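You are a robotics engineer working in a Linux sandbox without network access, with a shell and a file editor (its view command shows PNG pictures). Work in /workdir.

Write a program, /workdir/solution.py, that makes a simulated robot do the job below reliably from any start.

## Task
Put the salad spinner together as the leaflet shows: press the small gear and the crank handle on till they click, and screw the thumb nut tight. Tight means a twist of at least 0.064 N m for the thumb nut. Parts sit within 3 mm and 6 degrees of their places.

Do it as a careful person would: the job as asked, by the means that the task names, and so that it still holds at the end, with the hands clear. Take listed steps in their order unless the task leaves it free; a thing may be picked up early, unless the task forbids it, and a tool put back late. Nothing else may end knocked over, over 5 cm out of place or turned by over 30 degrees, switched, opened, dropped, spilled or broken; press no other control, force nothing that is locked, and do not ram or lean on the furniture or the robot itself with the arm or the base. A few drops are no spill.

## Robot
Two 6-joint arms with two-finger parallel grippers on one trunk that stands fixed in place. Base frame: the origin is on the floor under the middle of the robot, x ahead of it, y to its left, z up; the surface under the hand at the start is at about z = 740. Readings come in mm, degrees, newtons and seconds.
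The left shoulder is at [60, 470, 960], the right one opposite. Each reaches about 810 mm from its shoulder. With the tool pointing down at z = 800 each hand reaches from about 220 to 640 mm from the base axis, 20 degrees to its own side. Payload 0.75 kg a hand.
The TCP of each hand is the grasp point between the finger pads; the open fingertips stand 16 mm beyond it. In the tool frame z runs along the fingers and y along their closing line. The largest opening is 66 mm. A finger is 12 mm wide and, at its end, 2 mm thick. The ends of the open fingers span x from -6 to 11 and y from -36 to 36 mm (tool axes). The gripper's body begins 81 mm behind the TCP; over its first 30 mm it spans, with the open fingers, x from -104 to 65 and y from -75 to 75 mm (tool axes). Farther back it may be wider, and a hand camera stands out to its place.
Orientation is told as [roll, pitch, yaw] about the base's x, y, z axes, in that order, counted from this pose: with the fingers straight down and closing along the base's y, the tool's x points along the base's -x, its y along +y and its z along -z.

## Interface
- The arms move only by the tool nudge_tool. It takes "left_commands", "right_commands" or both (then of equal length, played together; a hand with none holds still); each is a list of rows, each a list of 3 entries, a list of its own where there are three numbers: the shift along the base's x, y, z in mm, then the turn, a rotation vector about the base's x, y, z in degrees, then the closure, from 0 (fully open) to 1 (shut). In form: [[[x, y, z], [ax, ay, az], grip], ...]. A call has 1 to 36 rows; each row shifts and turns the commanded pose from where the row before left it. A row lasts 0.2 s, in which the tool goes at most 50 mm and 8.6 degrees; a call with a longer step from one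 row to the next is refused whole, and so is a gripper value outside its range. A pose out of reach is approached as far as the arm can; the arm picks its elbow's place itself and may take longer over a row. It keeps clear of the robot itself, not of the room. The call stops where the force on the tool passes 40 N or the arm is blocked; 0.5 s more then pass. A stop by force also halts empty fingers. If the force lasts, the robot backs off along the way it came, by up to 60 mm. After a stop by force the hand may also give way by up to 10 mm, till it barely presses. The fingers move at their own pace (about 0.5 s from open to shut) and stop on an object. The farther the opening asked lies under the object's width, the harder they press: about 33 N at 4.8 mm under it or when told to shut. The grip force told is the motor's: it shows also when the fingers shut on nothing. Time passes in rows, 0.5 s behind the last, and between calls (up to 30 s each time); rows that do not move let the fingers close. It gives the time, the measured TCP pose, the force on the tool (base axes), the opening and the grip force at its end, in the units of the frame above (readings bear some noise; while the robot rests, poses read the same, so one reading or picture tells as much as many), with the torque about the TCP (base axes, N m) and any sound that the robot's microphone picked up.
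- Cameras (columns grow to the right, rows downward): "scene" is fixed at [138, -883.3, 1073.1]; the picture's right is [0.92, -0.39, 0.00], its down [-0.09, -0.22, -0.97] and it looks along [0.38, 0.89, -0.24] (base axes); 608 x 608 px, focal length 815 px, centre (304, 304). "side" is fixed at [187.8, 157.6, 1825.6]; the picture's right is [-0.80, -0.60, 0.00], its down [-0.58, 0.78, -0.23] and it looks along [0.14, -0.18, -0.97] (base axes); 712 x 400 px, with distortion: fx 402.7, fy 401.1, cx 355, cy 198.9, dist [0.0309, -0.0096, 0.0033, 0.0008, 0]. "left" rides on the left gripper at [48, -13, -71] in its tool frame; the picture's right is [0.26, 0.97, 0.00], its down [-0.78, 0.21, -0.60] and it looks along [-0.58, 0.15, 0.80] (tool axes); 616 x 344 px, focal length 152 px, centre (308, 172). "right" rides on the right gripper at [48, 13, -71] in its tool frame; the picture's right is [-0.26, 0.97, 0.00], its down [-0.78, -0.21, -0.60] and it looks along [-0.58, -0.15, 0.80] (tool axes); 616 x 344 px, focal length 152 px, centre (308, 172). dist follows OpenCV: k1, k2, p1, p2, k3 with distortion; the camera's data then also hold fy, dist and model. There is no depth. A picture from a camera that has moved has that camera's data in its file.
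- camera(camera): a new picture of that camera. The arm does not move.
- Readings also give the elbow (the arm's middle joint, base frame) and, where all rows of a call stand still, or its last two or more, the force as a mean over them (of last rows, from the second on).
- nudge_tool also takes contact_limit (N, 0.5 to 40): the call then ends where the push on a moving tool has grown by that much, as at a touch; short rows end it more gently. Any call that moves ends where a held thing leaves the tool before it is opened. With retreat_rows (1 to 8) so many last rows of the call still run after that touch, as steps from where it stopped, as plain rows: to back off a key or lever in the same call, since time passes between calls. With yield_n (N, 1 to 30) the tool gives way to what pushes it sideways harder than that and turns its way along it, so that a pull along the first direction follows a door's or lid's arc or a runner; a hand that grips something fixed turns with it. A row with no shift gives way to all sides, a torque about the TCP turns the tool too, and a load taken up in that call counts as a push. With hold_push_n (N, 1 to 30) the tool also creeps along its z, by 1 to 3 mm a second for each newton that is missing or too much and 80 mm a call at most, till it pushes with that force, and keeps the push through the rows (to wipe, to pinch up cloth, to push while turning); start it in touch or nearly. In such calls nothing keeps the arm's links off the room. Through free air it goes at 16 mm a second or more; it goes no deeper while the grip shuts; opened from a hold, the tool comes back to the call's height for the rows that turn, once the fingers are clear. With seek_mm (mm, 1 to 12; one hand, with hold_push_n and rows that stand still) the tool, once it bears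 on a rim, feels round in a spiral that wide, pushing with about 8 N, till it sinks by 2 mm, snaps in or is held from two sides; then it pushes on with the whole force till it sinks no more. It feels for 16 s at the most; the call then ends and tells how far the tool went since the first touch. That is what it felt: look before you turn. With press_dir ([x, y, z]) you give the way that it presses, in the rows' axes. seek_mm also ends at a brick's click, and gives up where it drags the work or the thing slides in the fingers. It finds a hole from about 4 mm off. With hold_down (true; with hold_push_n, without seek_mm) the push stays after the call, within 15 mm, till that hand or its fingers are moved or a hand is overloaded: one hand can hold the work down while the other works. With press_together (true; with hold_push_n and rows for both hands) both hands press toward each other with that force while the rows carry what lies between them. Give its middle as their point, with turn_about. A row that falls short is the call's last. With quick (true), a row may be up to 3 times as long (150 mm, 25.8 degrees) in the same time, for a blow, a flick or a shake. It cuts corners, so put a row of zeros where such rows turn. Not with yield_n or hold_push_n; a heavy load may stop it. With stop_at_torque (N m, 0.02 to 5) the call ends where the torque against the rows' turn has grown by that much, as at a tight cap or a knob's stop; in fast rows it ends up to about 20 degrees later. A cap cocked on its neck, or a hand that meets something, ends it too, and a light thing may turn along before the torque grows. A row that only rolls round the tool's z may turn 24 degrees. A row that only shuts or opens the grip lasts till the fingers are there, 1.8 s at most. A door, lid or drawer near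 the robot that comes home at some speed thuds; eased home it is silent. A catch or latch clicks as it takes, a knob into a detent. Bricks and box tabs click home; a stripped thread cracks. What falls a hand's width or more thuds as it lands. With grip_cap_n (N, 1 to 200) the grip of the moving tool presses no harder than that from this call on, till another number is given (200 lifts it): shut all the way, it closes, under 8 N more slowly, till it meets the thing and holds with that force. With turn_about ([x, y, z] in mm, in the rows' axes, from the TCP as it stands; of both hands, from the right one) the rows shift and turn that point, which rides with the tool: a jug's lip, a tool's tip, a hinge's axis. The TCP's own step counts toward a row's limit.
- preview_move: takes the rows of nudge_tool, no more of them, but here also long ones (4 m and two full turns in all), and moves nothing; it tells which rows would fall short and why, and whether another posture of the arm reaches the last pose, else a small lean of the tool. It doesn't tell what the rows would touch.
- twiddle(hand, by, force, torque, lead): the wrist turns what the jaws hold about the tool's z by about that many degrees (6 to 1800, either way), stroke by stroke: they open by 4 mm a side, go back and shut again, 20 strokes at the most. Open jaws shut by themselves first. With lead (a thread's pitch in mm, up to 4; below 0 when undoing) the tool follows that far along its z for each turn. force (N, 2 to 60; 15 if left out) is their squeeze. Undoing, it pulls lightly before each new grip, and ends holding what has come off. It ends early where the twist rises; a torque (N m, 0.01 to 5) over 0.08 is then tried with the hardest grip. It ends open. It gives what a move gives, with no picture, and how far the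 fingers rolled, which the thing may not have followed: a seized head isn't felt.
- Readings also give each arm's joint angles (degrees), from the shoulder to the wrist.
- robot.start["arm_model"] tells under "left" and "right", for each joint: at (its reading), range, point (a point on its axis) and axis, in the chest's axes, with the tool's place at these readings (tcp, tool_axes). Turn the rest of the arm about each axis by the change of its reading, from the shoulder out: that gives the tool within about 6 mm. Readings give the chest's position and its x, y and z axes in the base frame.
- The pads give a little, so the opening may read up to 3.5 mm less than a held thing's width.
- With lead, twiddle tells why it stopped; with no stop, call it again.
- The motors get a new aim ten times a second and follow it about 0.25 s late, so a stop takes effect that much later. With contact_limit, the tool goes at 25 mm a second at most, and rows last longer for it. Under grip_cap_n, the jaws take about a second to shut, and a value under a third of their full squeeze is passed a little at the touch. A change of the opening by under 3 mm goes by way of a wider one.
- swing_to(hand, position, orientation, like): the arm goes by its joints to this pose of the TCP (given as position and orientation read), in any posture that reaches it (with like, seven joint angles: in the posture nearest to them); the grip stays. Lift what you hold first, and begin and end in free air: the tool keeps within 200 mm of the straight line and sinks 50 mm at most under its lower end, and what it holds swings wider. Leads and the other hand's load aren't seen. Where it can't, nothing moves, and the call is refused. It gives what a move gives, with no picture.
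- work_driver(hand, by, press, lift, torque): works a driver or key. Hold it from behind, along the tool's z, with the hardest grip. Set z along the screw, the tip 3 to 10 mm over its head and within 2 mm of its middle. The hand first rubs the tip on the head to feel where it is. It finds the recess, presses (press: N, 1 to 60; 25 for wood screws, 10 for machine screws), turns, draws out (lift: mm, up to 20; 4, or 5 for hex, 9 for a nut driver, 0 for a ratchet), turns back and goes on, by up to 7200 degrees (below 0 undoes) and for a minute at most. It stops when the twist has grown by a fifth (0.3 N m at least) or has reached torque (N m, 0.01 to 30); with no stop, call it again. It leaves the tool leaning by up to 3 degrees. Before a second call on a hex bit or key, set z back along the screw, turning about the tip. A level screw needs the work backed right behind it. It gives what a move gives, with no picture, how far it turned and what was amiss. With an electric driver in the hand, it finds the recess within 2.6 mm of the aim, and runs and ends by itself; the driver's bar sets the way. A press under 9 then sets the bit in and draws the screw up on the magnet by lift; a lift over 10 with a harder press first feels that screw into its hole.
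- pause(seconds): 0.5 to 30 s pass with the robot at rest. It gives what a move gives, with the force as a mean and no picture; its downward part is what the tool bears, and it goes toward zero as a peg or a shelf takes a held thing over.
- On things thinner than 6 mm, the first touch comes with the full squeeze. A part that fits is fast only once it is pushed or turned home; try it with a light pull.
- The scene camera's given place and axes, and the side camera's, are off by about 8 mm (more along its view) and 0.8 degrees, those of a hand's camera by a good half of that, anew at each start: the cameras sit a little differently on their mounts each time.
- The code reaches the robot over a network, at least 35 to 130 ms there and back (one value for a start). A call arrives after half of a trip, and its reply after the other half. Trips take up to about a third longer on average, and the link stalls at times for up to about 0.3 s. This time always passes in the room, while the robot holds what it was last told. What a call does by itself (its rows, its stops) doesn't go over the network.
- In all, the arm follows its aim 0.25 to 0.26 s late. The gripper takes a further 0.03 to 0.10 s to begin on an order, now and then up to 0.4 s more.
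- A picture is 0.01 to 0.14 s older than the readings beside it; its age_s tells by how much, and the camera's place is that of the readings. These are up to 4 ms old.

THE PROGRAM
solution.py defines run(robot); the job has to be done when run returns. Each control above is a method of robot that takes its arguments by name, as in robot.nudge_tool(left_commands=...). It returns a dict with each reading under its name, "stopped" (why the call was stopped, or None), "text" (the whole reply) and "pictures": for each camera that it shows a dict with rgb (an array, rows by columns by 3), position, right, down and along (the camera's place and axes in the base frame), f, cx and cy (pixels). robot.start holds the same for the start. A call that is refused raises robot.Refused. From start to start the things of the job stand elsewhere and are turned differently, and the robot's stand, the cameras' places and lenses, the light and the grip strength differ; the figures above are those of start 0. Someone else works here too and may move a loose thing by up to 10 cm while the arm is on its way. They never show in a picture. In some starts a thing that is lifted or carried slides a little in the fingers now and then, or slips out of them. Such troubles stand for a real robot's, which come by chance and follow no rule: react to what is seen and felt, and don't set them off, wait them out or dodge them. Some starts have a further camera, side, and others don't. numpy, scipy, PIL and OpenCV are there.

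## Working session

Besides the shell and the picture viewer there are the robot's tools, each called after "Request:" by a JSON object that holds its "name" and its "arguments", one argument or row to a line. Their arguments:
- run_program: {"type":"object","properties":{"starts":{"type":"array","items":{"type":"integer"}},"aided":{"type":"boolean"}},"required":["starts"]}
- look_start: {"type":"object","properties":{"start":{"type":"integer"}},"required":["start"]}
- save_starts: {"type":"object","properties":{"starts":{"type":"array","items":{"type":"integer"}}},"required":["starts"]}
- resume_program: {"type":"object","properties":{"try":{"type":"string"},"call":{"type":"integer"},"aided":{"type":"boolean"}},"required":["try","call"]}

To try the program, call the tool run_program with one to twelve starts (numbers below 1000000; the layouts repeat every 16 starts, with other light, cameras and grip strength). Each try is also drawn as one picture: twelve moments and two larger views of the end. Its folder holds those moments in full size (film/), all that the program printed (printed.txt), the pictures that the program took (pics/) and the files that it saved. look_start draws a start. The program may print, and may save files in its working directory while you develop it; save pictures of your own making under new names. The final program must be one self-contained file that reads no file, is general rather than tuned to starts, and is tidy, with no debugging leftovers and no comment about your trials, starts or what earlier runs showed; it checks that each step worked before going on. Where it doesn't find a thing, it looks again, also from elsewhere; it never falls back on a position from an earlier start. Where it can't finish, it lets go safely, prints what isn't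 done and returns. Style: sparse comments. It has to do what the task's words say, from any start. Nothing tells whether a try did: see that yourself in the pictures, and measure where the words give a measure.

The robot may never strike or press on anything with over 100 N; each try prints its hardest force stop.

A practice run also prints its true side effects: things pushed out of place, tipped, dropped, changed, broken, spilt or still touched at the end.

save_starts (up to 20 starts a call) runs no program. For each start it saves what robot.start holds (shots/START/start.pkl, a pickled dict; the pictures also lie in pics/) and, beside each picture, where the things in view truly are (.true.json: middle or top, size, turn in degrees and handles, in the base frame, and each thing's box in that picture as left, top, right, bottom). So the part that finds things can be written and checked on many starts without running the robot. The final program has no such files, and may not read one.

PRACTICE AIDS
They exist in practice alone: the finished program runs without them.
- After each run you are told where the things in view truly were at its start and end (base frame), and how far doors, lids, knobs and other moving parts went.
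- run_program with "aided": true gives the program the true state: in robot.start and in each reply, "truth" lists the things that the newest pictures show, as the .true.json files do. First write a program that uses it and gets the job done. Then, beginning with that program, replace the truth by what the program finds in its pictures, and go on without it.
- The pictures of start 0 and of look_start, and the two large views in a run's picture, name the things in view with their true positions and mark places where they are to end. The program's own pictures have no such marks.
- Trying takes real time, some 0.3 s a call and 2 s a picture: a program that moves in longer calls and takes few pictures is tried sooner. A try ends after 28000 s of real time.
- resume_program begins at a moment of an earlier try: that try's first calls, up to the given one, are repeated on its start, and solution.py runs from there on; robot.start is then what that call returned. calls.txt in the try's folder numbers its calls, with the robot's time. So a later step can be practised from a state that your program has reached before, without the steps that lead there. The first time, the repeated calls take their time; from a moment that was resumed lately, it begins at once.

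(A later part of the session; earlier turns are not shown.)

Request:
{"name": "run_program", "arguments": {
  "starts": [282,283,284,285,286,287,288,289,290,291,292,293],
  "aided": true
}}

```text
start 282: the program ran to its end; ended at 512 s after 451 calls; force stops 0; side effects: none; picture: runs/088_start282/film.png
truly, at the start (base frame, mm): spinner bowl middle [533.0, 48.0, 783.0], turned -77.0 degrees; spinner basket middle [426.0, 393.0, 776.0], turned -94.0 degrees; drive disc middle [571.0, 276.0, 766.0], turned -94.0 degrees; spinner lid middle [552.0, -210.0, 771.0], turned -90.0 degrees; crank wheel middle [381.0, -310.0, 762.0], turned 57.0 degrees; small gear middle [589.0, -342.0, 751.0], turned 129.0 degrees; thumb nut middle [316.0, 2.0, 747.0], turned 106.0 degrees; crank handle middle [347.0, -154.0, 759.0], turned -48.0 degrees; black parts tray middle [490.0, -255.0, 746.0], turned -90.0 degrees
truly, at the end (base frame, mm): spinner bowl middle [361.0, 43.0, 783.0], turned -75.0 degrees; spinner basket middle [362.0, 43.0, 781.0], turned -130.0 degrees; drive disc middle [362.0, 42.0, 829.0], turned -128.0 degrees; spinner lid middle [362.0, 41.0, 847.0], turned -121.0 degrees; crank wheel middle [330.0, -10.0, 859.0], turned -127.0 degrees; small gear middle [362.0, 42.0, 848.0], turned 176.0 degrees; thumb nut middle [336.0, -2.0, 870.0], turned 137.0 degrees; crank handle middle [307.0, -40.0, 878.0], turned -25.0 degrees; grey parts tray middle [497.0, 337.0, 746.0], turned -94.0 degrees; black parts tray middle [490.0, -255.0, 746.0], turned -90.0 degrees; green napkin middle [497.0, -586.0, 758.0]
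[]

start 283: the program ran to its end; ended at 448 s after 383 calls; force stops 0; side effects: none; picture: runs/088_start283/film.png
truly, at the start (base frame, mm): spinner bowl middle [343.0, -57.0, 783.0], turned -102.0 degrees; spinner basket middle [352.0, 271.0, 776.0], turned -88.0 degrees; drive disc middle [509.0, 172.0, 766.0], turned -88.0 degrees; spinner lid middle [501.0, -305.0, 771.0], turned -93.0 degrees; crank wheel middle [324.0, -265.0, 762.0], turned -66.0 degrees; small gear middle [552.0, 4.0, 747.0], turned 43.0 degrees; thumb nut middle [491.0, -523.0, 747.0], turned 169.0 degrees; crank handle middle [523.0, -93.0, 755.0], turned -150.0 degrees; black parts tray middle [436.0, -347.0, 746.0], turned -93.0 degrees; grey parts tray middle [429.0, 224.0, 746.0], turned -88.0 degrees; green napkin middle [447.0, -686.0, 758.0]
truly, at the end (base frame, mm): spinner bowl middle [352.0, -19.0, 783.0], turned -101.0 degrees; spinner basket middle [352.0, -20.0, 781.0], turned -113.0 degrees; drive disc middle [352.0, -20.0, 829.0], turned -113.0 degrees; spinner lid middle [353.0, -20.0, 847.0], turned -137.0 degrees; crank wheel middle [308.0, -59.0, 859.0], turned -148.0 degrees; small gear middle [352.0, -20.0, 848.0], turned -7.0 degrees; thumb nut middle [316.0, -54.0, 870.0], turned -60.0 degrees; crank handle middle [275.0, -80.0, 878.0], turned -128.0 degrees; black parts tray middle [437.0, -347.0, 746.0], turned -93.0 degrees; grey parts tray middle [429.0, 223.0, 746.0], turned -88.0 degrees; green napkin middle [447.0, -686.0, 758.0]
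[]

start 284: the program ran to its end; ended at 485 s after 391 calls; force stops 0; side effects: none; picture: runs/088_start284/film.png
truly, at the start (base frame, mm): spinner bowl middle [576.0, -24.0, 783.0], turned 75.0 degrees; spinner basket middle [411.0, 311.0, 776.0], turned -84.0 degrees; drive disc middle [575.0, 223.0, 766.0], turned -84.0 degrees; spinner lid middle [572.0, -279.0, 772.0], turned 64.0 degrees; crank wheel middle [395.0, -375.0, 762.0], turned -90.0 degrees; small gear middle [349.0, 4.0, 747.0], turned -31.0 degrees; thumb nut middle [298.0, -390.0, 747.0], turned 70.0 degrees; crank handle middle [297.0, -229.0, 755.0], turned -166.0 degrees; black parts tray middle [490.0, -305.0, 746.0], turned -90.0 degrees; grey parts tray middle [491.0, 269.0, 746.0], turned -84.0 degrees
truly, at the end (base frame, mm): spinner bowl middle [381.0, 8.0, 783.0], turned 79.0 degrees; spinner basket middle [380.0, 8.0, 781.0], turned -114.0 degrees; drive disc middle [381.0, 7.0, 829.0], turned -114.0 degrees; spinner lid middle [380.0, 7.0, 847.0], turned -145.0 degrees; crank wheel middle [331.0, -27.0, 859.0], turned -147.0 degrees; small gear middle [381.0, 7.0, 848.0], turned -32.0 degrees; thumb nut middle [339.0, -22.0, 870.0], turned 95.0 degrees; crank handle middle [299.0, -48.0, 878.0], turned -132.0 degrees; black parts tray middle [490.0, -305.0, 746.0], turned -90.0 degrees; grey parts tray middle [491.0, 269.0, 746.0], turned -84.0 degrees; green napkin middle [497.0, -636.0, 758.0]
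[]

start 285: the program ran to its end; ended at 460 s after 387 calls; force stops 0; side effects: none; picture: runs/088_start285/film.png
truly, at the start (base frame, mm): spinner bowl middle [514.0, 110.0, 783.0], turned 91.0 degrees; spinner basket middle [355.0, 461.0, 776.0], turned -89.0 degrees; drive disc middle [510.0, 360.0, 766.0], turned -89.0 degrees; spinner lid middle [502.0, -110.0, 771.0], turned -90.0 degrees; crank wheel middle [367.0, -272.0, 762.0], turned -96.0 degrees; small gear middle [300.0, -42.0, 751.0], turned -7.0 degrees; thumb nut middle [538.0, -237.0, 751.0], turned 136.0 degrees; crank handle middle [286.0, -175.0, 759.0], turned -105.0 degrees; black parts tray middle [440.0, -155.0, 746.0], turned -90.0 degrees; grey parts tray middle [431.0, 413.0, 746.0], turned -89.0 degrees; spinner leaflet middle [800.0, 184.0, 873.0], turned -96.0 degrees
truly, at the end (base frame, mm): spinner bowl middle [353.0, 82.0, 783.0], turned 89.0 degrees; spinner basket middle [353.0, 82.0, 781.0], turned -136.0 degrees; drive disc middle [354.0, 82.0, 829.0], turned -128.0 degrees; spinner lid middle [355.0, 83.0, 847.0], turned -123.0 degrees; crank wheel middle [321.0, 33.0, 859.0], turned -130.0 degrees; small gear middle [354.0, 82.0, 848.0], turned 0.0 degrees; thumb nut middle [327.0, 40.0, 870.0], turned 164.0 degrees; crank handle middle [297.0, 3.0, 878.0], turned 135.0 degrees; grey parts tray middle [431.0, 413.0, 746.0], turned -89.0 degrees; black parts tray middle [440.0, -155.0, 746.0], turned -90.0 degrees; green napkin middle [448.0, -486.0, 758.0]
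[]

start 286: the program ran to its end; ended at 526 s after 438 calls; force stops 0; side effects: none; picture: runs/088_start286/film.png
truly, at the start (base frame, mm): spinner bowl middle [486.0, 50.0, 783.0], turned -173.0 degrees; spinner basket middle [475.0, 373.0, 776.0], turned -84.0 degrees; drive disc middle [638.0, 285.0, 766.0], turned -84.0 degrees; spinner lid middle [606.0, -231.0, 771.0], turned -85.0 degrees; crank wheel middle [445.0, -325.0, 762.0], turned -90.0 degrees; small gear middle [446.0, -80.0, 747.0], turned 88.0 degrees; thumb nut middle [349.0, -287.0, 747.0], turned 167.0 degrees; crank handle middle [491.0, -450.0, 755.0], turned -14.0 degrees; black parts tray middle [540.0, -255.0, 746.0], turned -90.0 degrees
truly, at the end (base frame, mm): spinner bowl middle [410.0, 10.0, 783.0], turned -172.0 degrees; spinner basket middle [411.0, 10.0, 781.0], turned -123.0 degrees; drive disc middle [410.0, 10.0, 829.0], turned -125.0 degrees; spinner lid middle [410.0, 9.0, 847.0], turned -136.0 degrees; crank wheel middle [366.0, -33.0, 859.0], turned -135.0 degrees; small gear middle [410.0, 10.0, 848.0], turned 61.0 degrees; thumb nut middle [373.0, -26.0, 870.0], turned -172.0 degrees; crank handle middle [339.0, -60.0, 878.0], turned 39.0 degrees; black parts tray middle [537.0, -251.0, 746.0], turned -91.0 degrees; grey parts tray middle [555.0, 331.0, 746.0], turned -84.0 degrees; green napkin middle [547.0, -586.0, 758.0]
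['Trouble: stopped in row 6 (right hand): the held thing left ', 'Trouble: the wheel has fallen over.']

start 287: the program ran to its end; ended at 461 s after 386 calls; force stops 0; side effects: none; picture: runs/088_start287/film.png
truly, at the start (base frame, mm): spinner bowl middle [512.0, 53.0, 783.0], turned 179.0 degrees; spinner basket middle [375.0, 384.0, 776.0], turned -96.0 degrees; drive disc middle [516.0, 264.0, 766.0], turned -96.0 degrees; spinner lid middle [491.0, -213.0, 771.0], turned -87.0 degrees; crank wheel middle [332.0, -299.0, 762.0], turned -51.0 degrees; small gear middle [510.0, -364.0, 751.0], turned 119.0 degrees; thumb nut middle [269.0, 54.0, 747.0], turned -4.0 degrees; crank handle middle [417.0, -396.0, 759.0], turned 115.0 degrees; black parts tray middle [432.0, -262.0, 746.0], turned -87.0 degrees; grey parts tray middle [444.0, 326.0, 746.0], turned -96.0 degrees
truly, at the end (base frame, mm): spinner bowl middle [360.0, -2.0, 783.0], turned 174.0 degrees; spinner basket middle [360.0, -2.0, 781.0], turned -136.0 degrees; drive disc middle [361.0, -2.0, 829.0], turned -134.0 degrees; spinner lid middle [362.0, -1.0, 847.0], turned -129.0 degrees; crank wheel middle [324.0, -48.0, 859.0], turned -128.0 degrees; small gear middle [361.0, -2.0, 848.0], turned 101.0 degrees; thumb nut middle [330.0, -41.0, 870.0], turned -20.0 degrees; crank handle middle [300.0, -79.0, 877.0], turned -109.0 degrees; grey parts tray middle [444.0, 326.0, 746.0], turned -96.0 degrees; black parts tray middle [432.0, -262.0, 746.0], turned -87.0 degrees; green napkin middle [448.0, -586.0, 758.0]
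[]

start 288: the program ran to its end; ended at 514 s after 432 calls; force stops 0; side effects: none; picture: runs/088_start288/film.png
truly, at the start (base frame, mm): spinner bowl middle [516.0, -26.0, 783.0], turned 6.0 degrees; spinner basket middle [367.0, 336.0, 776.0], turned -89.0 degrees; drive disc middle [521.0, 232.0, 766.0], turned -89.0 degrees; spinner lid middle [497.0, -257.0, 771.0], turned -91.0 degrees; crank wheel middle [304.0, -365.0, 762.0], turned 93.0 degrees; small gear middle [381.0, 18.0, 747.0], turned -8.0 degrees; thumb nut middle [266.0, 21.0, 747.0], turned -18.0 degrees; crank handle middle [389.0, -103.0, 755.0], turned -173.0 degrees; black parts tray middle [434.0, -301.0, 746.0], turned -91.0 degrees; grey parts tray middle [443.0, 286.0, 746.0], turned -89.0 degrees
truly, at the end (base frame, mm): spinner bowl middle [374.0, -2.0, 783.0], turned 9.0 degrees; spinner basket middle [375.0, -3.0, 781.0], turned -120.0 degrees; drive disc middle [375.0, -3.0, 829.0], turned -117.0 degrees; spinner lid middle [375.0, -3.0, 847.0], turned -131.0 degrees; crank wheel middle [336.0, -48.0, 859.0], turned -133.0 degrees; small gear middle [375.0, -3.0, 848.0], turned 44.0 degrees; thumb nut middle [342.0, -42.0, 870.0], turned -34.0 degrees; crank handle middle [309.0, -77.0, 878.0], turned -164.0 degrees; black parts tray middle [433.0, -301.0, 746.0], turned -91.0 degrees; grey parts tray middle [443.0, 286.0, 746.0], turned -89.0 degrees; green napkin middle [447.0, -636.0, 758.0]
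[]

start 289: the program ran to its end; ended at 479 s after 398 calls; force stops 0; side effects: none; picture: runs/088_start289/film.png
truly, at the start (base frame, mm): spinner bowl middle [465.0, 35.0, 783.0], turned -90.0 degrees; spinner basket middle [353.0, 382.0, 776.0], turned -89.0 degrees; drive disc middle [508.0, 280.0, 766.0], turned -89.0 degrees; spinner lid middle [502.0, -210.0, 771.0], turned -90.0 degrees; crank wheel middle [320.0, -308.0, 762.0], turned 27.0 degrees; small gear middle [314.0, -216.0, 751.0], turned -148.0 degrees; thumb nut middle [330.0, -71.0, 747.0], turned -135.0 degrees; crank handle middle [391.0, -416.0, 755.0], turned -20.0 degrees; grey parts tray middle [429.0, 334.0, 746.0], turned -89.0 degrees; black parts tray middle [440.0, -255.0, 746.0], turned -90.0 degrees
truly, at the end (base frame, mm): spinner bowl middle [371.0, -2.0, 783.0], turned -88.0 degrees; spinner basket middle [371.0, -2.0, 781.0], turned -126.0 degrees; drive disc middle [372.0, -2.0, 829.0], turned -122.0 degrees; spinner lid middle [372.0, -2.0, 847.0], turned -133.0 degrees; crank wheel middle [331.0, -46.0, 859.0], turned -134.0 degrees; small gear middle [372.0, -2.0, 848.0], turned 8.0 degrees; thumb nut middle [337.0, -39.0, 870.0], turned -145.0 degrees; crank handle middle [304.0, -73.0, 878.0], turned 39.0 degrees; grey parts tray middle [429.0, 334.0, 746.0], turned -89.0 degrees; black parts tray middle [440.0, -255.0, 746.0], turned -90.0 degrees; green napkin middle [447.0, -586.0, 758.0]
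[]

start 290: the program ran to its end; ended at 528 s after 443 calls; force stops 0; side effects: none; picture: runs/088_start290/film.png
truly, at the start (base frame, mm): spinner bowl middle [555.0, 84.0, 783.0], turned -99.0 degrees; spinner basket middle [423.0, 420.0, 776.0], turned -88.0 degrees; drive disc middle [580.0, 321.0, 766.0], turned -88.0 degrees; spinner lid middle [552.0, -160.0, 771.0], turned -90.0 degrees; crank wheel middle [388.0, -316.0, 762.0], turned -17.0 degrees; small gear middle [365.0, 28.0, 747.0], turned -134.0 degrees; thumb nut middle [291.0, -65.0, 747.0], turned 2.0 degrees; crank handle middle [290.0, -222.0, 755.0], turned -103.0 degrees; black parts tray middle [490.0, -205.0, 746.0], turned -90.0 degrees; grey parts tray middle [500.0, 373.0, 746.0], turned -88.0 degrees
truly, at the end (base frame, mm): spinner bowl middle [362.0, 24.0, 783.0], turned -103.0 degrees; spinner basket middle [363.0, 23.0, 781.0], turned -137.0 degrees; drive disc middle [362.0, 23.0, 829.0], turned -131.0 degrees; spinner lid middle [362.0, 23.0, 847.0], turned -123.0 degrees; crank wheel middle [329.0, -27.0, 859.0], turned -123.0 degrees; small gear middle [362.0, 23.0, 848.0], turned -136.0 degrees; thumb nut middle [334.0, -20.0, 870.0], turned 110.0 degrees; crank handle middle [308.0, -60.0, 878.0], turned -91.0 degrees; grey parts tray middle [500.0, 373.0, 746.0], turned -88.0 degrees; black parts tray middle [490.0, -205.0, 746.0], turned -90.0 degrees; green napkin middle [497.0, -536.0, 758.0]
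['Trouble: stopped in row 5 (right hand): the held thing left ', 'Trouble: stopped in row 4 (right hand): the held thing left ']

start 291: the program ran to its end; ended at 479 s after 398 calls; force stops 0; side effects: none; picture: runs/088_start291/film.png
truly, at the start (base frame, mm): spinner bowl middle [445.0, 73.0, 783.0], turned -105.0 degrees; spinner basket middle [426.0, 444.0, 776.0], turned -98.0 degrees; drive disc middle [562.0, 318.0, 766.0], turned -98.0 degrees; spinner lid middle [552.0, -160.0, 771.0], turned -90.0 degrees; crank wheel middle [377.0, -289.0, 762.0], turned 84.0 degrees; small gear middle [423.0, -117.0, 751.0], turned 126.0 degrees; thumb nut middle [516.0, -333.0, 751.0], turned -117.0 degrees; crank handle middle [560.0, -287.0, 759.0], turned 79.0 degrees; black parts tray middle [490.0, -205.0, 746.0], turned -90.0 degrees; grey parts tray middle [493.0, 384.0, 746.0], turned -98.0 degrees
truly, at the end (base frame, mm): spinner bowl middle [358.0, 36.0, 783.0], turned -106.0 degrees; spinner basket middle [359.0, 36.0, 781.0], turned -150.0 degrees; drive disc middle [359.0, 37.0, 829.0], turned -136.0 degrees; spinner lid middle [360.0, 36.0, 847.0], turned -128.0 degrees; crank wheel middle [323.0, -12.0, 859.0], turned -123.0 degrees; small gear middle [359.0, 37.0, 848.0], turned 3.0 degrees; thumb nut middle [328.0, -4.0, 870.0], turned 40.0 degrees; crank handle middle [303.0, -44.0, 878.0], turned 119.0 degrees; grey parts tray middle [493.0, 384.0, 746.0], turned -98.0 degrees; black parts tray middle [490.0, -205.0, 746.0], turned -90.0 degrees; green napkin middle [498.0, -536.0, 758.0]
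[]

start 292: the program ran to its end; ended at 477 s after 395 calls; force stops 0; side effects: none; picture: runs/088_start292/film.png
truly, at the start (base frame, mm): spinner bowl middle [420.0, -29.0, 783.0], turned 83.0 degrees; spinner basket middle [428.0, 288.0, 776.0], turned -89.0 degrees; drive disc middle [584.0, 187.0, 766.0], turned -89.0 degrees; spinner lid middle [552.0, -310.0, 771.0], turned -90.0 degrees; crank wheel middle [372.0, -429.0, 762.0], turned 149.0 degrees; small gear middle [306.0, -170.0, 747.0], turned -55.0 degrees; thumb nut middle [422.0, -301.0, 751.0], turned -22.0 degrees; crank handle middle [334.0, -263.0, 759.0], turned -91.0 degrees; grey parts tray middle [505.0, 240.0, 746.0], turned -89.0 degrees; black parts tray middle [490.0, -355.0, 746.0], turned -90.0 degrees
truly, at the end (base frame, mm): spinner bowl middle [352.0, -9.0, 783.0], turned 84.0 degrees; spinner basket middle [353.0, -9.0, 781.0], turned -121.0 degrees; drive disc middle [352.0, -9.0, 829.0], turned -121.0 degrees; spinner lid middle [352.0, -10.0, 847.0], turned -126.0 degrees; crank wheel middle [317.0, -59.0, 859.0], turned -120.0 degrees; small gear middle [352.0, -9.0, 848.0], turned -31.0 degrees; thumb nut middle [322.0, -51.0, 870.0], turned 8.0 degrees; crank handle middle [298.0, -92.0, 878.0], turned -119.0 degrees; black parts tray middle [490.0, -355.0, 746.0], turned -90.0 degrees; grey parts tray middle [505.0, 240.0, 746.0], turned -89.0 degrees
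['Trouble: stopped in row 5 (right hand): the held thing left ']

start 293: the program ran to its end; ended at 488 s after 404 calls; force stops 0; side effects: none; picture: runs/088_start293/film.png
truly, at the start (base frame, mm): spinner bowl middle [515.0, -15.0, 783.0], turned -90.0 degrees; spinner basket middle [439.0, 306.0, 776.0], turned -93.0 degrees; drive disc middle [586.0, 192.0, 766.0], turned -93.0 degrees; spinner lid middle [552.0, -260.0, 771.0], turned -90.0 degrees; crank wheel middle [383.0, -359.0, 762.0], turned -7.0 degrees; small gear middle [365.0, 42.0, 747.0], turned 97.0 degrees; thumb nut middle [377.0, -127.0, 747.0], turned 94.0 degrees; crank handle middle [333.0, -274.0, 759.0], turned 179.0 degrees; grey parts tray middle [511.0, 251.0, 746.0], turned -93.0 degrees; black parts tray middle [490.0, -305.0, 746.0], turned -90.0 degrees
truly, at the end (base frame, mm): spinner bowl middle [355.0, 5.0, 783.0], turned -90.0 degrees; spinner basket middle [355.0, 4.0, 781.0], turned -129.0 degrees; drive disc middle [355.0, 4.0, 829.0], turned -87.0 degrees; spinner lid middle [354.0, 4.0, 847.0], turned -128.0 degrees; crank wheel middle [318.0, -44.0, 859.0], turned -124.0 degrees; small gear middle [355.0, 4.0, 848.0], turned 121.0 degrees; thumb nut middle [323.0, -37.0, 870.0], turned 101.0 degrees; crank handle middle [296.0, -76.0, 878.0], turned 162.0 degrees; black parts tray middle [490.0, -305.0, 746.0], turned -90.0 degrees; grey parts tray middle [511.0, 251.0, 746.0], turned -93.0 degrees; green napkin middle [498.0, -636.0, 758.0]
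[]
```

```bash
cd /workdir; python3 sm.py 088 | cut -c1-200; cat src/20_vision.py | sed -n 1,60p
```

```text
##### /workdir/runs/088_start282/
0@21/0 
    [76] stopped in row 2 (left hand): the held thing left the tool; the commanded pose is now the measured one

  76 lower: BLOCKED 1.9,1.2,17.6
1@97/0 2@137/1 3@172/1 4@214/1 5@214/0 6@269/3 7@308/1 8@353/2 9@415/0 10@415/0 11@449/1 
##### /workdir/runs/088_start283/
0@21/0 1@41/0 2@84/1 3@120/1 4@160/1 5@160/0 6@217/1 7@254/1 8@284/1 9@342/0 10@342/0 11@381/1 
##### /workdir/runs/088_start284/
0@22/0 1@70/0 2@112/1 3@146/1 4@190/1 5@190/0 6@221/1 7@255/1 8@291/1 
    [336] stopped in row 21 (right hand): the held thing left the tool; the commanded pose is now the measured one
9@351/0 10@351/0 11@389/1 
##### /workdir/runs/088_start285/
0@21/0 1@69/0 2@108/1 3@143/1 4@182/1 5@182/0 6@213/1 7@250/1 8@286/1 9@346/0 10@346/0 11@385/1 
##### /workdir/runs/088_start286/
0@21/0 1@68/0 2@106/1 3@143/1 4@184/1 5@184/0 6@218/1 
    [230] stopped in row 6 (right hand): the held thing left the tool; the commanded pose is now the measured one

 Trouble: stopped in row 6 (right hand): the held thing left the tool; the commanded pose is now the measured one.

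 Trouble: the wheel has fallen over.

  263 search: wheel (486.2,-326.1,744.1 y-104 t0.1 s0.73/154) T(487,-328 z744 y-104 t0)
7@299/1 8@335/1 9@400/0 10@400/0 11@436/1 
##### /workdir/runs/088_start287/
0@21/0 1@70/0 2@107/1 3@141/1 4@181/1 5@181/0 6@221/2 7@255/1 8@289/1 9@348/0 10@348/0 11@384/1 
##### /workdir/runs/088_start288/
0@21/0 1@111/0 2@154/1 3@189/1 4@229/1 5@229/0 6@260/1 7@300/1 8@334/1 9@393/0 10@393/0 11@430/1 
##### /workdir/runs/088_start289/
0@21/0 1@71/0 2@109/1 3@144/1 4@189/1 5@189/0 6@228/2 7@265/1 8@299/1 9@361/0 10@361/0 11@396/1 
##### /workdir/runs/088_start290/
0@21/0 1@93/0 2@132/1 3@168/1 
    [183] stopped in row 5 (right hand): the held thing left the tool; the commanded pose is now the measured one

 Trouble: stopped in row 5 (right hand): the held thing left the tool; the commanded pose is now the measured one.

  185 seated: False (555.1,-163.6,742.9 y-90 t0.4 s0.90/158) rel 188.1,-185.6,-75.1 T(556,-156 z744 y-90 t0)

    [200] stopped in row 4 (right hand): the held thing left the tool; the commanded pose is now the measured one

 Trouble: stopped in row 4 (right hand): the held thing left the tool; the commanded pose is now the measured one.

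  205 seated: False (559.0,-159.7,742.7 y-91 t0.5 s0.88/154) rel 192.2,-181.7,-75.4 T(555,-154 z744 y-88 t0)
4@243/1 5@243/0 6@273/1 7@310/1 8@347/1 9@405/0 10@405/0 11@441/1 
##### /workdir/runs/088_start291/
0@21/0 1@45/0 2@86/1 3@122/1 4@164/1 5@164/0 6@203/1 7@247/1 8@282/1 9@341/0 10@341/0 
  371 press_on_pin: False
11@396/2 
##### /workdir/runs/088_start292/
0@21/0 1@66/0 2@106/1 3@144/1 
    [160] stopped in row 5 (right hand): the held thing left the tool; the commanded pose is now the measured one

 Trouble: stopped in row 5 (right hand): the held thing left the tool; the commanded pose is now the measured one.

  162 seated: False (551.7,-313.8,743.7 y-90 t0.6 s0.93/188) rel 198.5,-302.3,-77.0 T(556,-305 z744 y-92 t0)
4@199/1 5@199/0 6@230/1 7@264/1 8@297/1 9@356/0 10@356/0 11@393/1 
##### /workdir/runs/088_start293/
0@21/0 1@90/0 2@132/1 3@167/1 4@212/1 5@212/0 6@242/1 7@280/1 8@313/1 9@370/0 10@370/0 11@402/1 

# ---------------------------------------------------------------- pictures

def mount(side):
    """Nominal place and axes (rows: right, down, along) of a hand's camera in its tool frame."""
    s = -SIDE[side]
    along = unit([-0.5767, -0.1526 * s, 0.8025])
    right = unit([-0.256 * s, 0.9667, 0])
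    right = unit(right - along * (along @ right))
    return np.array([48.05, 12.8 * s, -70.8]), np.array([right, np.cross(along, right), along])


def finger_edges(width):
    """Points and tangents on the outline of both fingers, in the tool frame."""
    points, tangents = [], []
    for s in (1, -1):
        for a, b, t in (((8.65, 2.0, 15.65), (15.55, 16.6, -18), np.linspace(0.08, 1, 24)),
                        ((-1.04, 0.14, 15.65), (8.65, 0.14, 15.65), np.linspace(0.2, 0.8, 6)),
                        ((-25.2, 6.8, -52), (-1.04, 0.11, 15.65), np.linspace(0, 0.95, 36))):
            a, b = (np.array([x, s * (width / 2 + y), z]) for x, y, z in (a, b))
            points.append(a + (b - a) * t[:, None])
            tangents.append(np.tile(unit(b - a) * s, (len(t), 1)))
    return np.vstack(points), np.vstack(tangents)


FINGER_SLICES = [(15.65, -1.0, 8.7, 0.0, 2.0), (-18, -13.0, 15.6, 0.0, 16.6), (-35, -19.0, 24.0, 2.0, 26.0),
                 (-52, -25.2, 31.0, 5.0, 33.0), (-62, -27.0, 28.0, 5.0, 33.0)]


def finger_solids(width):
    for s in (1, -1):
        boxes = [[(x, s * (width / 2 + y), z) for x in (x0, x1) for y in (y0, y1)]
                 for z, x0, x1, y0, y1 in FINGER_SLICES]
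        for a, b in zip(boxes, boxes[1:]):
            yield np.array(a + b)


class View:
    """One picture of a hand's camera, with the pose that the arm read for its tool."""

    def __init__(self, arm, picture, width):
        self.arm, self.width = arm, width
        self.rgb = np.asarray(picture["rgb"], np.float32)
        self.f, self.centre = picture["f"], np.array([picture["cx"], picture["cy"]]) - 0.5
        place, axes = mount(arm.side)
        u, _, v = np.linalg.svd(np.array([picture["right"], picture["down"], picture["along"]]).T @ axes)
        self.read = np.asarray(picture["position"], float) - u @ v @ place - arm.bias, u @ v
        self.hidden, self.maps = [], {}
        self.place()

    def place(self):
        self.p, self.R = self.arm.forward(inverse(self.arm.side, *self.read))
        place, axes = self.arm.lens
        self.eye, self.axes = self.p + self.R @ place, axes @ self.R.T
        return self

    def hide(self, solids):
        self.hidden = list(solids)
        self.maps.pop("clear", None)
```

```bash
cd /workdir && sed -n '/== 8 /,/== 9 /p' runs/088_start284/trace.txt | cut -c1-170; sed -n '/== 10 /,/== 11 /p' runs/088_start291/trace.txt | cut -c1-200
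```

```text
== 8 at call 291 clock 320.9 pics 58 cpu 17 wall 247
 294 inspect: wheel (336.6,-35.3,837.0 y-118 t0.1 s0.68/152) T(334,-47 z841 y-117 t0)
 294 find_nut: (336.2,-35.2,866.7 y0 t0.0 s0.88/44) T(339,-38 z871 y118 t0)
 301 roll: 301 tcp 334.7,-35.1,879.0 q6 150 T0.01 F-0 w26.3 T(337,-37 z871 y177 t0) T(368,3 z819 y-128 t1)
 306 roll: 300 tcp 334.1,-34.4,880.1 q6 150 T0.03 F1 w26.8 T(336,-38 z870 y-122 t0) T(367,1 z820 y-128 t0)
 311 roll: 300 tcp 335.2,-34.1,881.2 q6 150 T-0.03 F-0 w26.9 T(337,-40 z869 y-60 t0) T(368,0 z820 y-128 t0)
 316 roll: 300 tcp 335.0,-33.5,881.2 q6 149 T0.0 F0 w26.8 T(337,-38 z867 y1 t1) T(370,0 z819 y-131 t0)
 321 roll: 300 tcp 334.9,-34.8,881.1 q6 150 T-0.02 F0 w26.2 T(337,-39 z866 y62 t0) T(370,-1 z820 y-131 t0)
 326 roll: 300 tcp 335.4,-35.2,881.7 q6 150 T0.01 F1 w26.3 T(337,-41 z865 y123 t0) T(369,-2 z820 y-129 t0)
 331 roll: 300 tcp 335.0,-34.3,881.8 q6 150 T0.04 F0 w26.4 T(337,-39 z865 y-176 t1) T(370,-1 z819 y-132 t1)
   [336] stopped in row 21 (right hand): the held thing left the tool; the commanded pose is now the measured one
 336 roll: 300 tcp 324.0,-28.1,881.6 q6 24 T-0.04 F2 w0.0 T(340,-20 z863 y94 t0) T(383,8 z820 y-146 t0)
 339 find_nut: (337.8,-17.1,859.6 y0 t0.0 s0.92/56) T(340,-20 z863 y94 t0)
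 345 roll: 2 tcp 333.8,-21.9,881.6 q6 25 T0.15 F10 w24.9 T(341,-21 z863 y95 t0) T(383,8 z820 y-145 t0)
 346 roll: 2 tcp 333.5,-21.7,881.3 q6 27 T0.19 F10 w24.8 T(341,-21 z863 y95 t0) T(383,8 z820 y-145 t0)
 351 inspect: wheel (338.9,-18.7,837.7 y-147 t0.3 s0.65/135) T(333,-26 z841 y-147 t0)
 351 find_nut: (338.3,-18.5,859.9 y-0 t0.0 s0.98/46) T(341,-21 z863 y95 t0)
== 9 at call 351 clock 445.1 pics 61 cpu 18 wall 357
== 10 at call 341 clock 428.8 pics 61 cpu 17 wall 334
 343 inspect: wheel (329.2,-6.9,837.9 y-125 t0.2 s0.72/178) T(323,-13 z841 y-125 t0)
 352 pick: handle (558.9,-289.5,745.0 y-0 t0.2 s1.00/54) r lean1 q6 1 str535 w22.3 held 6.9,-0.0,27.9 T(559,-285 z772 y79 t1)
 355 measure: gap 41.0 off 1.3,-0.6 held 6.1,0.4,27.8 s0.40 w22.4 (302.7,-47.9,900.9 y41 t2.0) T(302,-45 z898 y120 t8) F-1 on (329.6,-6.4,838.0 y-125 t0.4 s0.74/37)
 358 measure: gap 25.3 off -0.3,-3.1 held 8.9,0.3,27.6 s0.46 w22.4 (299.7,-52.0,885.7 y40 t8.1) T(300,-46 z882 y120 t8) F2 on (328.3,-7.6,838.6 y-125 t0.6 s0.69/24)
 363 dip: (300.4,-47.2,877.6 y41 t7.6) T(301,-41 z875 y120 t9) F7
 364 lid_under_handle: t0.5 s0.84 T(360,36 z820 y-128 t0) T(323,-12 z839 y-125 t2)
 366 push: 0.0 (302.8,-44.1,877.9 y40 t0.5) T(302,-40 z876 y120 t9) F-1
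 367 lid_under_handle: t0.4 s0.92 T(360,36 z820 y-128 t0) T(323,-12 z839 y-125 t2)
 370 push: 0.0 (303.4,-43.6,876.6 y40 t1.5) T(303,-40 z874 y121 t9) F6
 371 lid_under_handle: t0.5 s0.91 T(360,36 z819 y-129 t0) T(323,-12 z839 y-126 t2)
 371 press_on_pin: False
 373 measure: gap 34.9 off 1.9,6.8 held 8.6,3.2,27.2 s0.87 w22.4 (301.4,-40.7,894.6 y42 t8.9) T(303,-39 z892 y120 t9) F-4 on (329.6,-5.6,838.8 y-126 t1.1 s0.81/68)
 376 measure: gap 25.4 off 1.6,-2.0 held 8.7,3.2,27.1 s0.48 w22.4 (300.6,-49.8,885.1 y40 t0.9) T(301,-47 z884 y119 t1) F2 on (330.0,-6.4,838.8 y-127 t1.5 s0.80/35)
 383 dip: (299.4,-48.5,871.9 y40 t1.8) T(300,-45 z871 y118 t0) F1
 384 lid_under_handle: t0.4 s0.89 T(359,35 z820 y-128 t0) T(322,-13 z839 y-125 t2)
 385 push: 0.0 (299.7,-48.4,870.5 y40 t1.9) T(300,-45 z869 y118 t0) F-0
 386 lid_under_handle: t0.5 s0.90 T(359,35 z820 y-128 t0) T(322,-13 z840 y-124 t0)
 387 push: 0.0 (299.8,-48.5,870.5 y40 t1.9) T(300,-45 z869 y118 t0) F-0
 388 lid_under_handle: t0.6 s0.89 T(359,35 z820 y-128 t0) T(322,-13 z840 y-124 t0)
   [389] heard: snap
 391 push: 16 (301.6,-48.3,862.3 y41 t0.3) T(302,-45 z861 y119 t2) F-1
 391 press_on_pin: True
 396 seated: True (302.9,-46.7,863.2 y-0 t0.2 s0.78/40) rel 2.1,-1.5,3.5 T(303,-44 z863 y119 t0)
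== 11 at call 396 clock 475.8 pics 74 cpu 19 wall 377
```

Request:
{"name": "run_program", "arguments": {
  "starts": [294,295,296,297,298,299,300,301,302,303,304,305],
  "aided": true
}}

```text
start 294: the program ran to its end; ended at 494 s after 411 calls; force stops 0; side effects: none; picture: runs/089_start294/film.png
truly, at the start (base frame, mm): spinner bowl middle [438.0, 41.0, 783.0], turned -95.0 degrees; spinner basket middle [481.0, 384.0, 776.0], turned -93.0 degrees; drive disc middle [628.0, 271.0, 766.0], turned -93.0 degrees; spinner lid middle [612.0, -194.0, 772.0], turned -179.0 degrees; crank wheel middle [548.0, -439.0, 759.0], turned 70.0 degrees; small gear middle [413.0, -134.0, 751.0], turned 110.0 degrees; thumb nut middle [471.0, -276.0, 751.0], turned 93.0 degrees; crank handle middle [489.0, -140.0, 759.0], turned 122.0 degrees; grey parts tray middle [553.0, 330.0, 746.0], turned -93.0 degrees; black parts tray middle [544.0, -255.0, 746.0], turned -90.0 degrees
truly, at the end (base frame, mm): spinner bowl middle [394.0, -5.0, 783.0], turned -98.0 degrees; spinner basket middle [393.0, -4.0, 781.0], turned -136.0 degrees; drive disc middle [393.0, -4.0, 829.0], turned -135.0 degrees; spinner lid middle [393.0, -5.0, 847.0], turned -137.0 degrees; crank wheel middle [349.0, -46.0, 859.0], turned -140.0 degrees; small gear middle [393.0, -4.0, 848.0], turned -104.0 degrees; thumb nut middle [356.0, -40.0, 870.0], turned 117.0 degrees; crank handle middle [319.0, -70.0, 878.0], turned 140.0 degrees; black parts tray middle [546.0, -254.0, 746.0], turned -90.0 degrees; grey parts tray middle [553.0, 330.0, 746.0], turned -93.0 degrees; green napkin middle [548.0, -586.0, 758.0]
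[]

start 295: the program ran to its end; ended at 547 s after 432 calls; force stops 0; side effects: none; picture: runs/089_start295/film.png
truly, at the start (base frame, mm): spinner bowl middle [519.0, 131.0, 783.0], turned -84.0 degrees; spinner basket middle [428.0, 493.0, 776.0], turned -93.0 degrees; drive disc middle [575.0, 379.0, 766.0], turned -93.0 degrees; spinner lid middle [553.0, -98.0, 771.0], turned -92.0 degrees; crank wheel middle [390.0, -200.0, 762.0], turned 84.0 degrees; small gear middle [320.0, 231.0, 747.0], turned -152.0 degrees; thumb nut middle [346.0, -80.0, 751.0], turned 165.0 degrees; crank handle middle [604.0, -217.0, 759.0], turned 73.0 degrees; black parts tray middle [490.0, -141.0, 746.0], turned -92.0 degrees; grey parts tray middle [500.0, 439.0, 746.0], turned -93.0 degrees
truly, at the end (base frame, mm): spinner bowl middle [352.0, 92.0, 783.0], turned -86.0 degrees; spinner basket middle [352.0, 92.0, 781.0], turned -148.0 degrees; drive disc middle [352.0, 92.0, 829.0], turned -132.0 degrees; spinner lid middle [353.0, 93.0, 847.0], turned -116.0 degrees; crank wheel middle [326.0, 40.0, 859.0], turned -119.0 degrees; small gear middle [352.0, 92.0, 848.0], turned -154.0 degrees; thumb nut middle [330.0, 48.0, 870.0], turned -134.0 degrees; crank handle middle [307.0, 6.0, 878.0], turned 111.0 degrees; grey parts tray middle [502.0, 440.0, 746.0], turned -93.0 degrees; black parts tray middle [490.0, -141.0, 746.0], turned -92.0 degrees; green napkin middle [497.0, -486.0, 758.0]
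[]

start 296: the program ran to its end; ended at 476 s after 426 calls; force stops 0; side effects: none; picture: runs/089_start296/film.png
truly, at the start (base frame, mm): spinner bowl middle [522.0, -18.0, 783.0], turned -84.0 degrees; spinner basket middle [434.0, 330.0, 776.0], turned -91.0 degrees; drive disc middle [585.0, 223.0, 766.0], turned -91.0 degrees; spinner lid middle [540.0, -243.0, 771.0], turned -86.0 degrees; crank wheel middle [370.0, -371.0, 762.0], turned -131.0 degrees; small gear middle [370.0, 37.0, 747.0], turned 30.0 degrees; thumb nut middle [547.0, -378.0, 751.0], turned -62.0 degrees; crank handle middle [477.0, -377.0, 759.0], turned -174.0 degrees; black parts tray middle [481.0, -291.0, 746.0], turned -86.0 degrees; grey parts tray middle [508.0, 279.0, 746.0], turned -91.0 degrees; green napkin middle [497.0, -636.0, 758.0]
truly, at the end (base frame, mm): spinner bowl middle [383.0, -5.0, 783.0], turned -87.0 degrees; spinner basket middle [384.0, -4.0, 781.0], turned -134.0 degrees; drive disc middle [384.0, -4.0, 829.0], turned -127.0 degrees; spinner lid middle [385.0, -4.0, 847.0], turned -141.0 degrees; crank wheel middle [337.0, -41.0, 859.0], turned -144.0 degrees; small gear middle [384.0, -4.0, 848.0], turned 91.0 degrees; thumb nut middle [345.0, -35.0, 870.0], turned -31.0 degrees; crank handle middle [306.0, -64.0, 878.0], turned -129.0 degrees; black parts tray middle [481.0, -291.0, 746.0], turned -86.0 degrees; grey parts tray middle [508.0, 279.0, 746.0], turned -91.0 degrees; green napkin middle [497.0, -636.0, 758.0]
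[]

start 297: the program ran to its end; ended at 484 s after 425 calls; force stops 0; side effects: none; picture: runs/089_start297/film.png
truly, at the start (base frame, mm): spinner bowl middle [465.0, 35.0, 783.0], turned -90.0 degrees; spinner basket middle [377.0, 353.0, 776.0], turned -93.0 degrees; drive disc middle [525.0, 240.0, 766.0], turned -93.0 degrees; spinner lid middle [516.0, -257.0, 771.0], turned 138.0 degrees; crank wheel middle [313.0, -335.0, 762.0], turned 134.0 degrees; small gear middle [505.0, -88.0, 747.0], turned -100.0 degrees; thumb nut middle [286.0, 12.0, 747.0], turned 60.0 degrees; crank handle middle [286.0, -138.0, 759.0], turned 164.0 degrees; grey parts tray middle [450.0, 299.0, 746.0], turned -93.0 degrees; black parts tray middle [440.0, -255.0, 746.0], turned -90.0 degrees
truly, at the end (base frame, mm): spinner bowl middle [371.0, 4.0, 783.0], turned -88.0 degrees; spinner basket middle [371.0, 3.0, 781.0], turned -128.0 degrees; drive disc middle [371.0, 3.0, 829.0], turned -123.0 degrees; spinner lid middle [371.0, 2.0, 847.0], turned -124.0 degrees; crank wheel middle [337.0, -47.0, 859.0], turned -121.0 degrees; small gear middle [371.0, 3.0, 848.0], turned -144.0 degrees; thumb nut middle [342.0, -39.0, 870.0], turned 39.0 degrees; crank handle middle [317.0, -80.0, 878.0], turned 155.0 degrees; black parts tray middle [441.0, -255.0, 746.0], turned -90.0 degrees; grey parts tray middle [450.0, 299.0, 746.0], turned -93.0 degrees; green napkin middle [447.0, -586.0, 758.0]
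[]

start 298: the program ran to its end; ended at 487 s after 391 calls; force stops 0; side effects: none; picture: runs/089_start298/film.png
truly, at the start (base frame, mm): spinner bowl middle [533.0, 48.0, 783.0], turned -77.0 degrees; spinner basket middle [426.0, 393.0, 776.0], turned -94.0 degrees; drive disc middle [571.0, 276.0, 766.0], turned -94.0 degrees; spinner lid middle [552.0, -210.0, 771.0], turned -90.0 degrees; crank wheel middle [381.0, -310.0, 762.0], turned 57.0 degrees; small gear middle [589.0, -342.0, 751.0], turned 129.0 degrees; thumb nut middle [316.0, 2.0, 747.0], turned 106.0 degrees; crank handle middle [347.0, -154.0, 759.0], turned -48.0 degrees; black parts tray middle [490.0, -255.0, 746.0], turned -90.0 degrees
truly, at the end (base frame, mm): spinner bowl middle [362.0, 41.0, 783.0], turned -75.0 degrees; spinner basket middle [363.0, 41.0, 781.0], turned -133.0 degrees; drive disc middle [363.0, 42.0, 829.0], turned -127.0 degrees; spinner lid middle [363.0, 43.0, 847.0], turned -132.0 degrees; crank wheel middle [322.0, -1.0, 859.0], turned -142.0 degrees; small gear middle [363.0, 42.0, 848.0], turned -124.0 degrees; thumb nut middle [329.0, 5.0, 870.0], turned 94.0 degrees; crank handle middle [292.0, -24.0, 878.0], turned -27.0 degrees; grey parts tray middle [497.0, 337.0, 746.0], turned -94.0 degrees; black parts tray middle [490.0, -255.0, 746.0], turned -90.0 degrees; green napkin middle [497.0, -586.0, 758.0]
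[]

start 299: the program ran to its end; ended at 475 s after 392 calls; force stops 0; side effects: none; picture: runs/089_start299/film.png
truly, at the start (base frame, mm): spinner bowl middle [343.0, -57.0, 783.0], turned -102.0 degrees; spinner basket middle [352.0, 271.0, 776.0], turned -88.0 degrees; drive disc middle [509.0, 172.0, 766.0], turned -88.0 degrees; spinner lid middle [501.0, -305.0, 771.0], turned -93.0 degrees; crank wheel middle [324.0, -265.0, 762.0], turned -66.0 degrees; small gear middle [552.0, 4.0, 747.0], turned 43.0 degrees; thumb nut middle [491.0, -523.0, 747.0], turned 169.0 degrees; crank handle middle [523.0, -93.0, 755.0], turned -150.0 degrees; black parts tray middle [436.0, -347.0, 746.0], turned -93.0 degrees; grey parts tray middle [429.0, 224.0, 746.0], turned -88.0 degrees; green napkin middle [447.0, -686.0, 758.0]
truly, at the end (base frame, mm): spinner bowl middle [356.0, -21.0, 783.0], turned -99.0 degrees; spinner basket middle [356.0, -21.0, 781.0], turned -111.0 degrees; drive disc middle [355.0, -21.0, 829.0], turned -111.0 degrees; spinner lid middle [354.0, -22.0, 847.0], turned -131.0 degrees; crank wheel middle [314.0, -67.0, 859.0], turned -138.0 degrees; small gear middle [355.0, -21.0, 848.0], turned -5.0 degrees; thumb nut middle [321.0, -60.0, 870.0], turned -54.0 degrees; crank handle middle [285.0, -92.0, 878.0], turned -130.0 degrees; black parts tray middle [436.0, -347.0, 746.0], turned -93.0 degrees; grey parts tray middle [429.0, 223.0, 746.0], turned -88.0 degrees; green napkin middle [447.0, -686.0, 758.0]
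[]

start 300: the program ran to its end; ended at 459 s after 397 calls; force stops 0; side effects: none; picture: runs/089_start300/film.png
truly, at the start (base frame, mm): spinner bowl middle [576.0, -24.0, 783.0], turned 76.0 degrees; spinner basket middle [411.0, 311.0, 776.0], turned -84.0 degrees; drive disc middle [575.0, 224.0, 766.0], turned -84.0 degrees; spinner lid middle [572.0, -279.0, 772.0], turned 64.0 degrees; crank wheel middle [395.0, -374.0, 762.0], turned -90.0 degrees; small gear middle [349.0, 4.0, 747.0], turned -31.0 degrees; thumb nut middle [298.0, -390.0, 747.0], turned 70.0 degrees; crank handle middle [297.0, -229.0, 755.0], turned -166.0 degrees; grey parts tray middle [491.0, 270.0, 746.0], turned -84.0 degrees; black parts tray middle [490.0, -305.0, 746.0], turned -90.0 degrees
truly, at the end (base frame, mm): spinner bowl middle [368.0, 5.0, 783.0], turned 77.0 degrees; spinner basket middle [368.0, 5.0, 781.0], turned -114.0 degrees; drive disc middle [368.0, 4.0, 829.0], turned -113.0 degrees; spinner lid middle [368.0, 3.0, 847.0], turned -131.0 degrees; crank wheel middle [328.0, -41.0, 859.0], turned -139.0 degrees; small gear middle [368.0, 4.0, 848.0], turned -33.0 degrees; thumb nut middle [335.0, -35.0, 870.0], turned 124.0 degrees; crank handle middle [299.0, -67.0, 878.0], turned -133.0 degrees; black parts tray middle [490.0, -305.0, 746.0], turned -90.0 degrees; grey parts tray middle [491.0, 270.0, 746.0], turned -84.0 degrees; green napkin middle [498.0, -636.0, 758.0]
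[]

start 301: the program ran to its end; ended at 461 s after 382 calls; force stops 0; side effects: none; picture: runs/089_start301/film.png
truly, at the start (base frame, mm): spinner bowl middle [514.0, 110.0, 783.0], turned 91.0 degrees; spinner basket middle [355.0, 461.0, 776.0], turned -89.0 degrees; drive disc middle [510.0, 360.0, 766.0], turned -89.0 degrees; spinner lid middle [502.0, -110.0, 771.0], turned -90.0 degrees; crank wheel middle [367.0, -273.0, 762.0], turned -96.0 degrees; small gear middle [300.0, -42.0, 751.0], turned -7.0 degrees; thumb nut middle [538.0, -237.0, 751.0], turned 136.0 degrees; crank handle middle [286.0, -175.0, 759.0], turned -105.0 degrees; black parts tray middle [440.0, -155.0, 746.0], turned -90.0 degrees; grey parts tray middle [431.0, 413.0, 746.0], turned -89.0 degrees
truly, at the end (base frame, mm): spinner bowl middle [356.0, 77.0, 783.0], turned 88.0 degrees; spinner basket middle [357.0, 76.0, 781.0], turned -142.0 degrees; drive disc middle [356.0, 76.0, 829.0], turned -129.0 degrees; spinner lid middle [355.0, 75.0, 847.0], turned -121.0 degrees; crank wheel middle [323.0, 24.0, 859.0], turned -128.0 degrees; small gear middle [356.0, 76.0, 848.0], turned 60.0 degrees; thumb nut middle [329.0, 32.0, 870.0], turned 164.0 degrees; crank handle middle [300.0, -6.0, 878.0], turned -115.0 degrees; grey parts tray middle [431.0, 413.0, 746.0], turned -89.0 degrees; black parts tray middle [440.0, -155.0, 746.0], turned -90.0 degrees; green napkin middle [447.0, -486.0, 758.0]
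[]

start 302: the program ran to its end; ended at 445 s after 394 calls; force stops 0; side effects: none; picture: runs/089_start302/film.png
truly, at the start (base frame, mm): spinner bowl middle [486.0, 50.0, 783.0], turned -173.0 degrees; spinner basket middle [475.0, 373.0, 776.0], turned -84.0 degrees; drive disc middle [638.0, 285.0, 766.0], turned -84.0 degrees; spinner lid middle [606.0, -231.0, 771.0], turned -85.0 degrees; crank wheel middle [445.0, -325.0, 762.0], turned -90.0 degrees; small gear middle [446.0, -80.0, 747.0], turned 88.0 degrees; thumb nut middle [349.0, -287.0, 747.0], turned 167.0 degrees; crank handle middle [491.0, -450.0, 755.0], turned -14.0 degrees; black parts tray middle [540.0, -255.0, 746.0], turned -90.0 degrees; grey parts tray middle [555.0, 331.0, 746.0], turned -84.0 degrees
truly, at the end (base frame, mm): spinner bowl middle [414.0, 3.0, 783.0], turned -178.0 degrees; spinner basket middle [414.0, 3.0, 781.0], turned -129.0 degrees; drive disc middle [414.0, 2.0, 829.0], turned -125.0 degrees; spinner lid middle [413.0, 2.0, 847.0], turned -138.0 degrees; crank wheel middle [368.0, -38.0, 859.0], turned -139.0 degrees; small gear middle [414.0, 2.0, 848.0], turned 60.0 degrees; thumb nut middle [375.0, -32.0, 870.0], turned -174.0 degrees; crank handle middle [339.0, -63.0, 878.0], turned 39.0 degrees; black parts tray middle [540.0, -255.0, 746.0], turned -90.0 degrees; grey parts tray middle [555.0, 331.0, 746.0], turned -84.0 degrees; green napkin middle [547.0, -586.0, 758.0]
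[]

start 303: the program ran to its end; ended at 490 s after 394 calls; force stops 0; side effects: none; picture: runs/089_start303/film.png
truly, at the start (base frame, mm): spinner bowl middle [512.0, 53.0, 783.0], turned 179.0 degrees; spinner basket middle [375.0, 384.0, 776.0], turned -96.0 degrees; drive disc middle [516.0, 264.0, 766.0], turned -96.0 degrees; spinner lid middle [491.0, -214.0, 771.0], turned -87.0 degrees; crank wheel middle [332.0, -299.0, 762.0], turned -51.0 degrees; small gear middle [510.0, -364.0, 751.0], turned 118.0 degrees; thumb nut middle [269.0, 54.0, 747.0], turned -4.0 degrees; crank handle middle [417.0, -396.0, 759.0], turned 115.0 degrees; black parts tray middle [432.0, -262.0, 746.0], turned -87.0 degrees; grey parts tray middle [444.0, 326.0, 746.0], turned -96.0 degrees
truly, at the end (base frame, mm): spinner bowl middle [359.0, -6.0, 783.0], turned 174.0 degrees; spinner basket middle [359.0, -6.0, 781.0], turned -140.0 degrees; drive disc middle [358.0, -7.0, 829.0], turned -125.0 degrees; spinner lid middle [358.0, -7.0, 847.0], turned -128.0 degrees; crank wheel middle [321.0, -54.0, 859.0], turned -133.0 degrees; small gear middle [358.0, -7.0, 848.0], turned 176.0 degrees; thumb nut middle [327.0, -47.0, 870.0], turned -18.0 degrees; crank handle middle [295.0, -82.0, 878.0], turned 92.0 degrees; black parts tray middle [432.0, -262.0, 746.0], turned -87.0 degrees; grey parts tray middle [444.0, 326.0, 746.0], turned -96.0 degrees; green napkin middle [447.0, -586.0, 758.0]
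[]

start 304: the program ran to its end; ended at 542 s after 451 calls; force stops 0; side effects: none; picture: runs/089_start304/film.png
truly, at the start (base frame, mm): spinner bowl middle [516.0, -25.0, 783.0], turned 6.0 degrees; spinner basket middle [367.0, 336.0, 776.0], turned -89.0 degrees; drive disc middle [521.0, 232.0, 766.0], turned -89.0 degrees; spinner lid middle [497.0, -257.0, 771.0], turned -91.0 degrees; crank wheel middle [304.0, -365.0, 762.0], turned 93.0 degrees; small gear middle [381.0, 18.0, 747.0], turned -8.0 degrees; thumb nut middle [266.0, 21.0, 747.0], turned -18.0 degrees; crank handle middle [389.0, -103.0, 755.0], turned -173.0 degrees; grey parts tray middle [443.0, 286.0, 746.0], turned -89.0 degrees; black parts tray middle [434.0, -300.0, 746.0], turned -91.0 degrees
truly, at the end (base frame, mm): spinner bowl middle [380.0, -2.0, 783.0], turned 8.0 degrees; spinner basket middle [380.0, -2.0, 781.0], turned -120.0 degrees; drive disc middle [380.0, -2.0, 829.0], turned -118.0 degrees; spinner lid middle [381.0, -2.0, 847.0], turned -135.0 degrees; crank wheel middle [338.0, -43.0, 859.0], turned -140.0 degrees; small gear middle [380.0, -2.0, 848.0], turned 44.0 degrees; thumb nut middle [345.0, -37.0, 870.0], turned -41.0 degrees; crank handle middle [308.0, -68.0, 878.0], turned -164.0 degrees; black parts tray middle [434.0, -300.0, 746.0], turned -91.0 degrees; grey parts tray middle [443.0, 286.0, 746.0], turned -89.0 degrees; green napkin middle [448.0, -636.0, 758.0]
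['Trouble: the wheel sits askew in the fingers.']

start 305: the program ran to its end; ended at 467 s after 387 calls; force stops 0; side effects: none; picture: runs/089_start305/film.png
truly, at the start (base frame, mm): spinner bowl middle [465.0, 35.0, 783.0], turned -90.0 degrees; spinner basket middle [353.0, 382.0, 776.0], turned -89.0 degrees; drive disc middle [508.0, 280.0, 766.0], turned -89.0 degrees; spinner lid middle [502.0, -210.0, 771.0], turned -90.0 degrees; crank wheel middle [320.0, -308.0, 762.0], turned 27.0 degrees; small gear middle [314.0, -216.0, 751.0], turned -148.0 degrees; thumb nut middle [330.0, -71.0, 747.0], turned -135.0 degrees; crank handle middle [391.0, -416.0, 755.0], turned -20.0 degrees; black parts tray middle [440.0, -255.0, 746.0], turned -90.0 degrees; grey parts tray middle [429.0, 334.0, 746.0], turned -89.0 degrees
truly, at the end (base frame, mm): spinner bowl middle [368.0, -1.0, 783.0], turned -91.0 degrees; spinner basket middle [368.0, -2.0, 781.0], turned -132.0 degrees; drive disc middle [368.0, -1.0, 829.0], turned -125.0 degrees; spinner lid middle [369.0, 0.0, 847.0], turned -127.0 degrees; crank wheel middle [332.0, -47.0, 859.0], turned -134.0 degrees; small gear middle [368.0, -1.0, 848.0], turned 141.0 degrees; thumb nut middle [338.0, -40.0, 870.0], turned -139.0 degrees; crank handle middle [305.0, -75.0, 878.0], turned 29.0 degrees; grey parts tray middle [429.0, 334.0, 746.0], turned -89.0 degrees; black parts tray middle [440.0, -255.0, 746.0], turned -90.0 degrees; green napkin middle [447.0, -586.0, 758.0]
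[]
```

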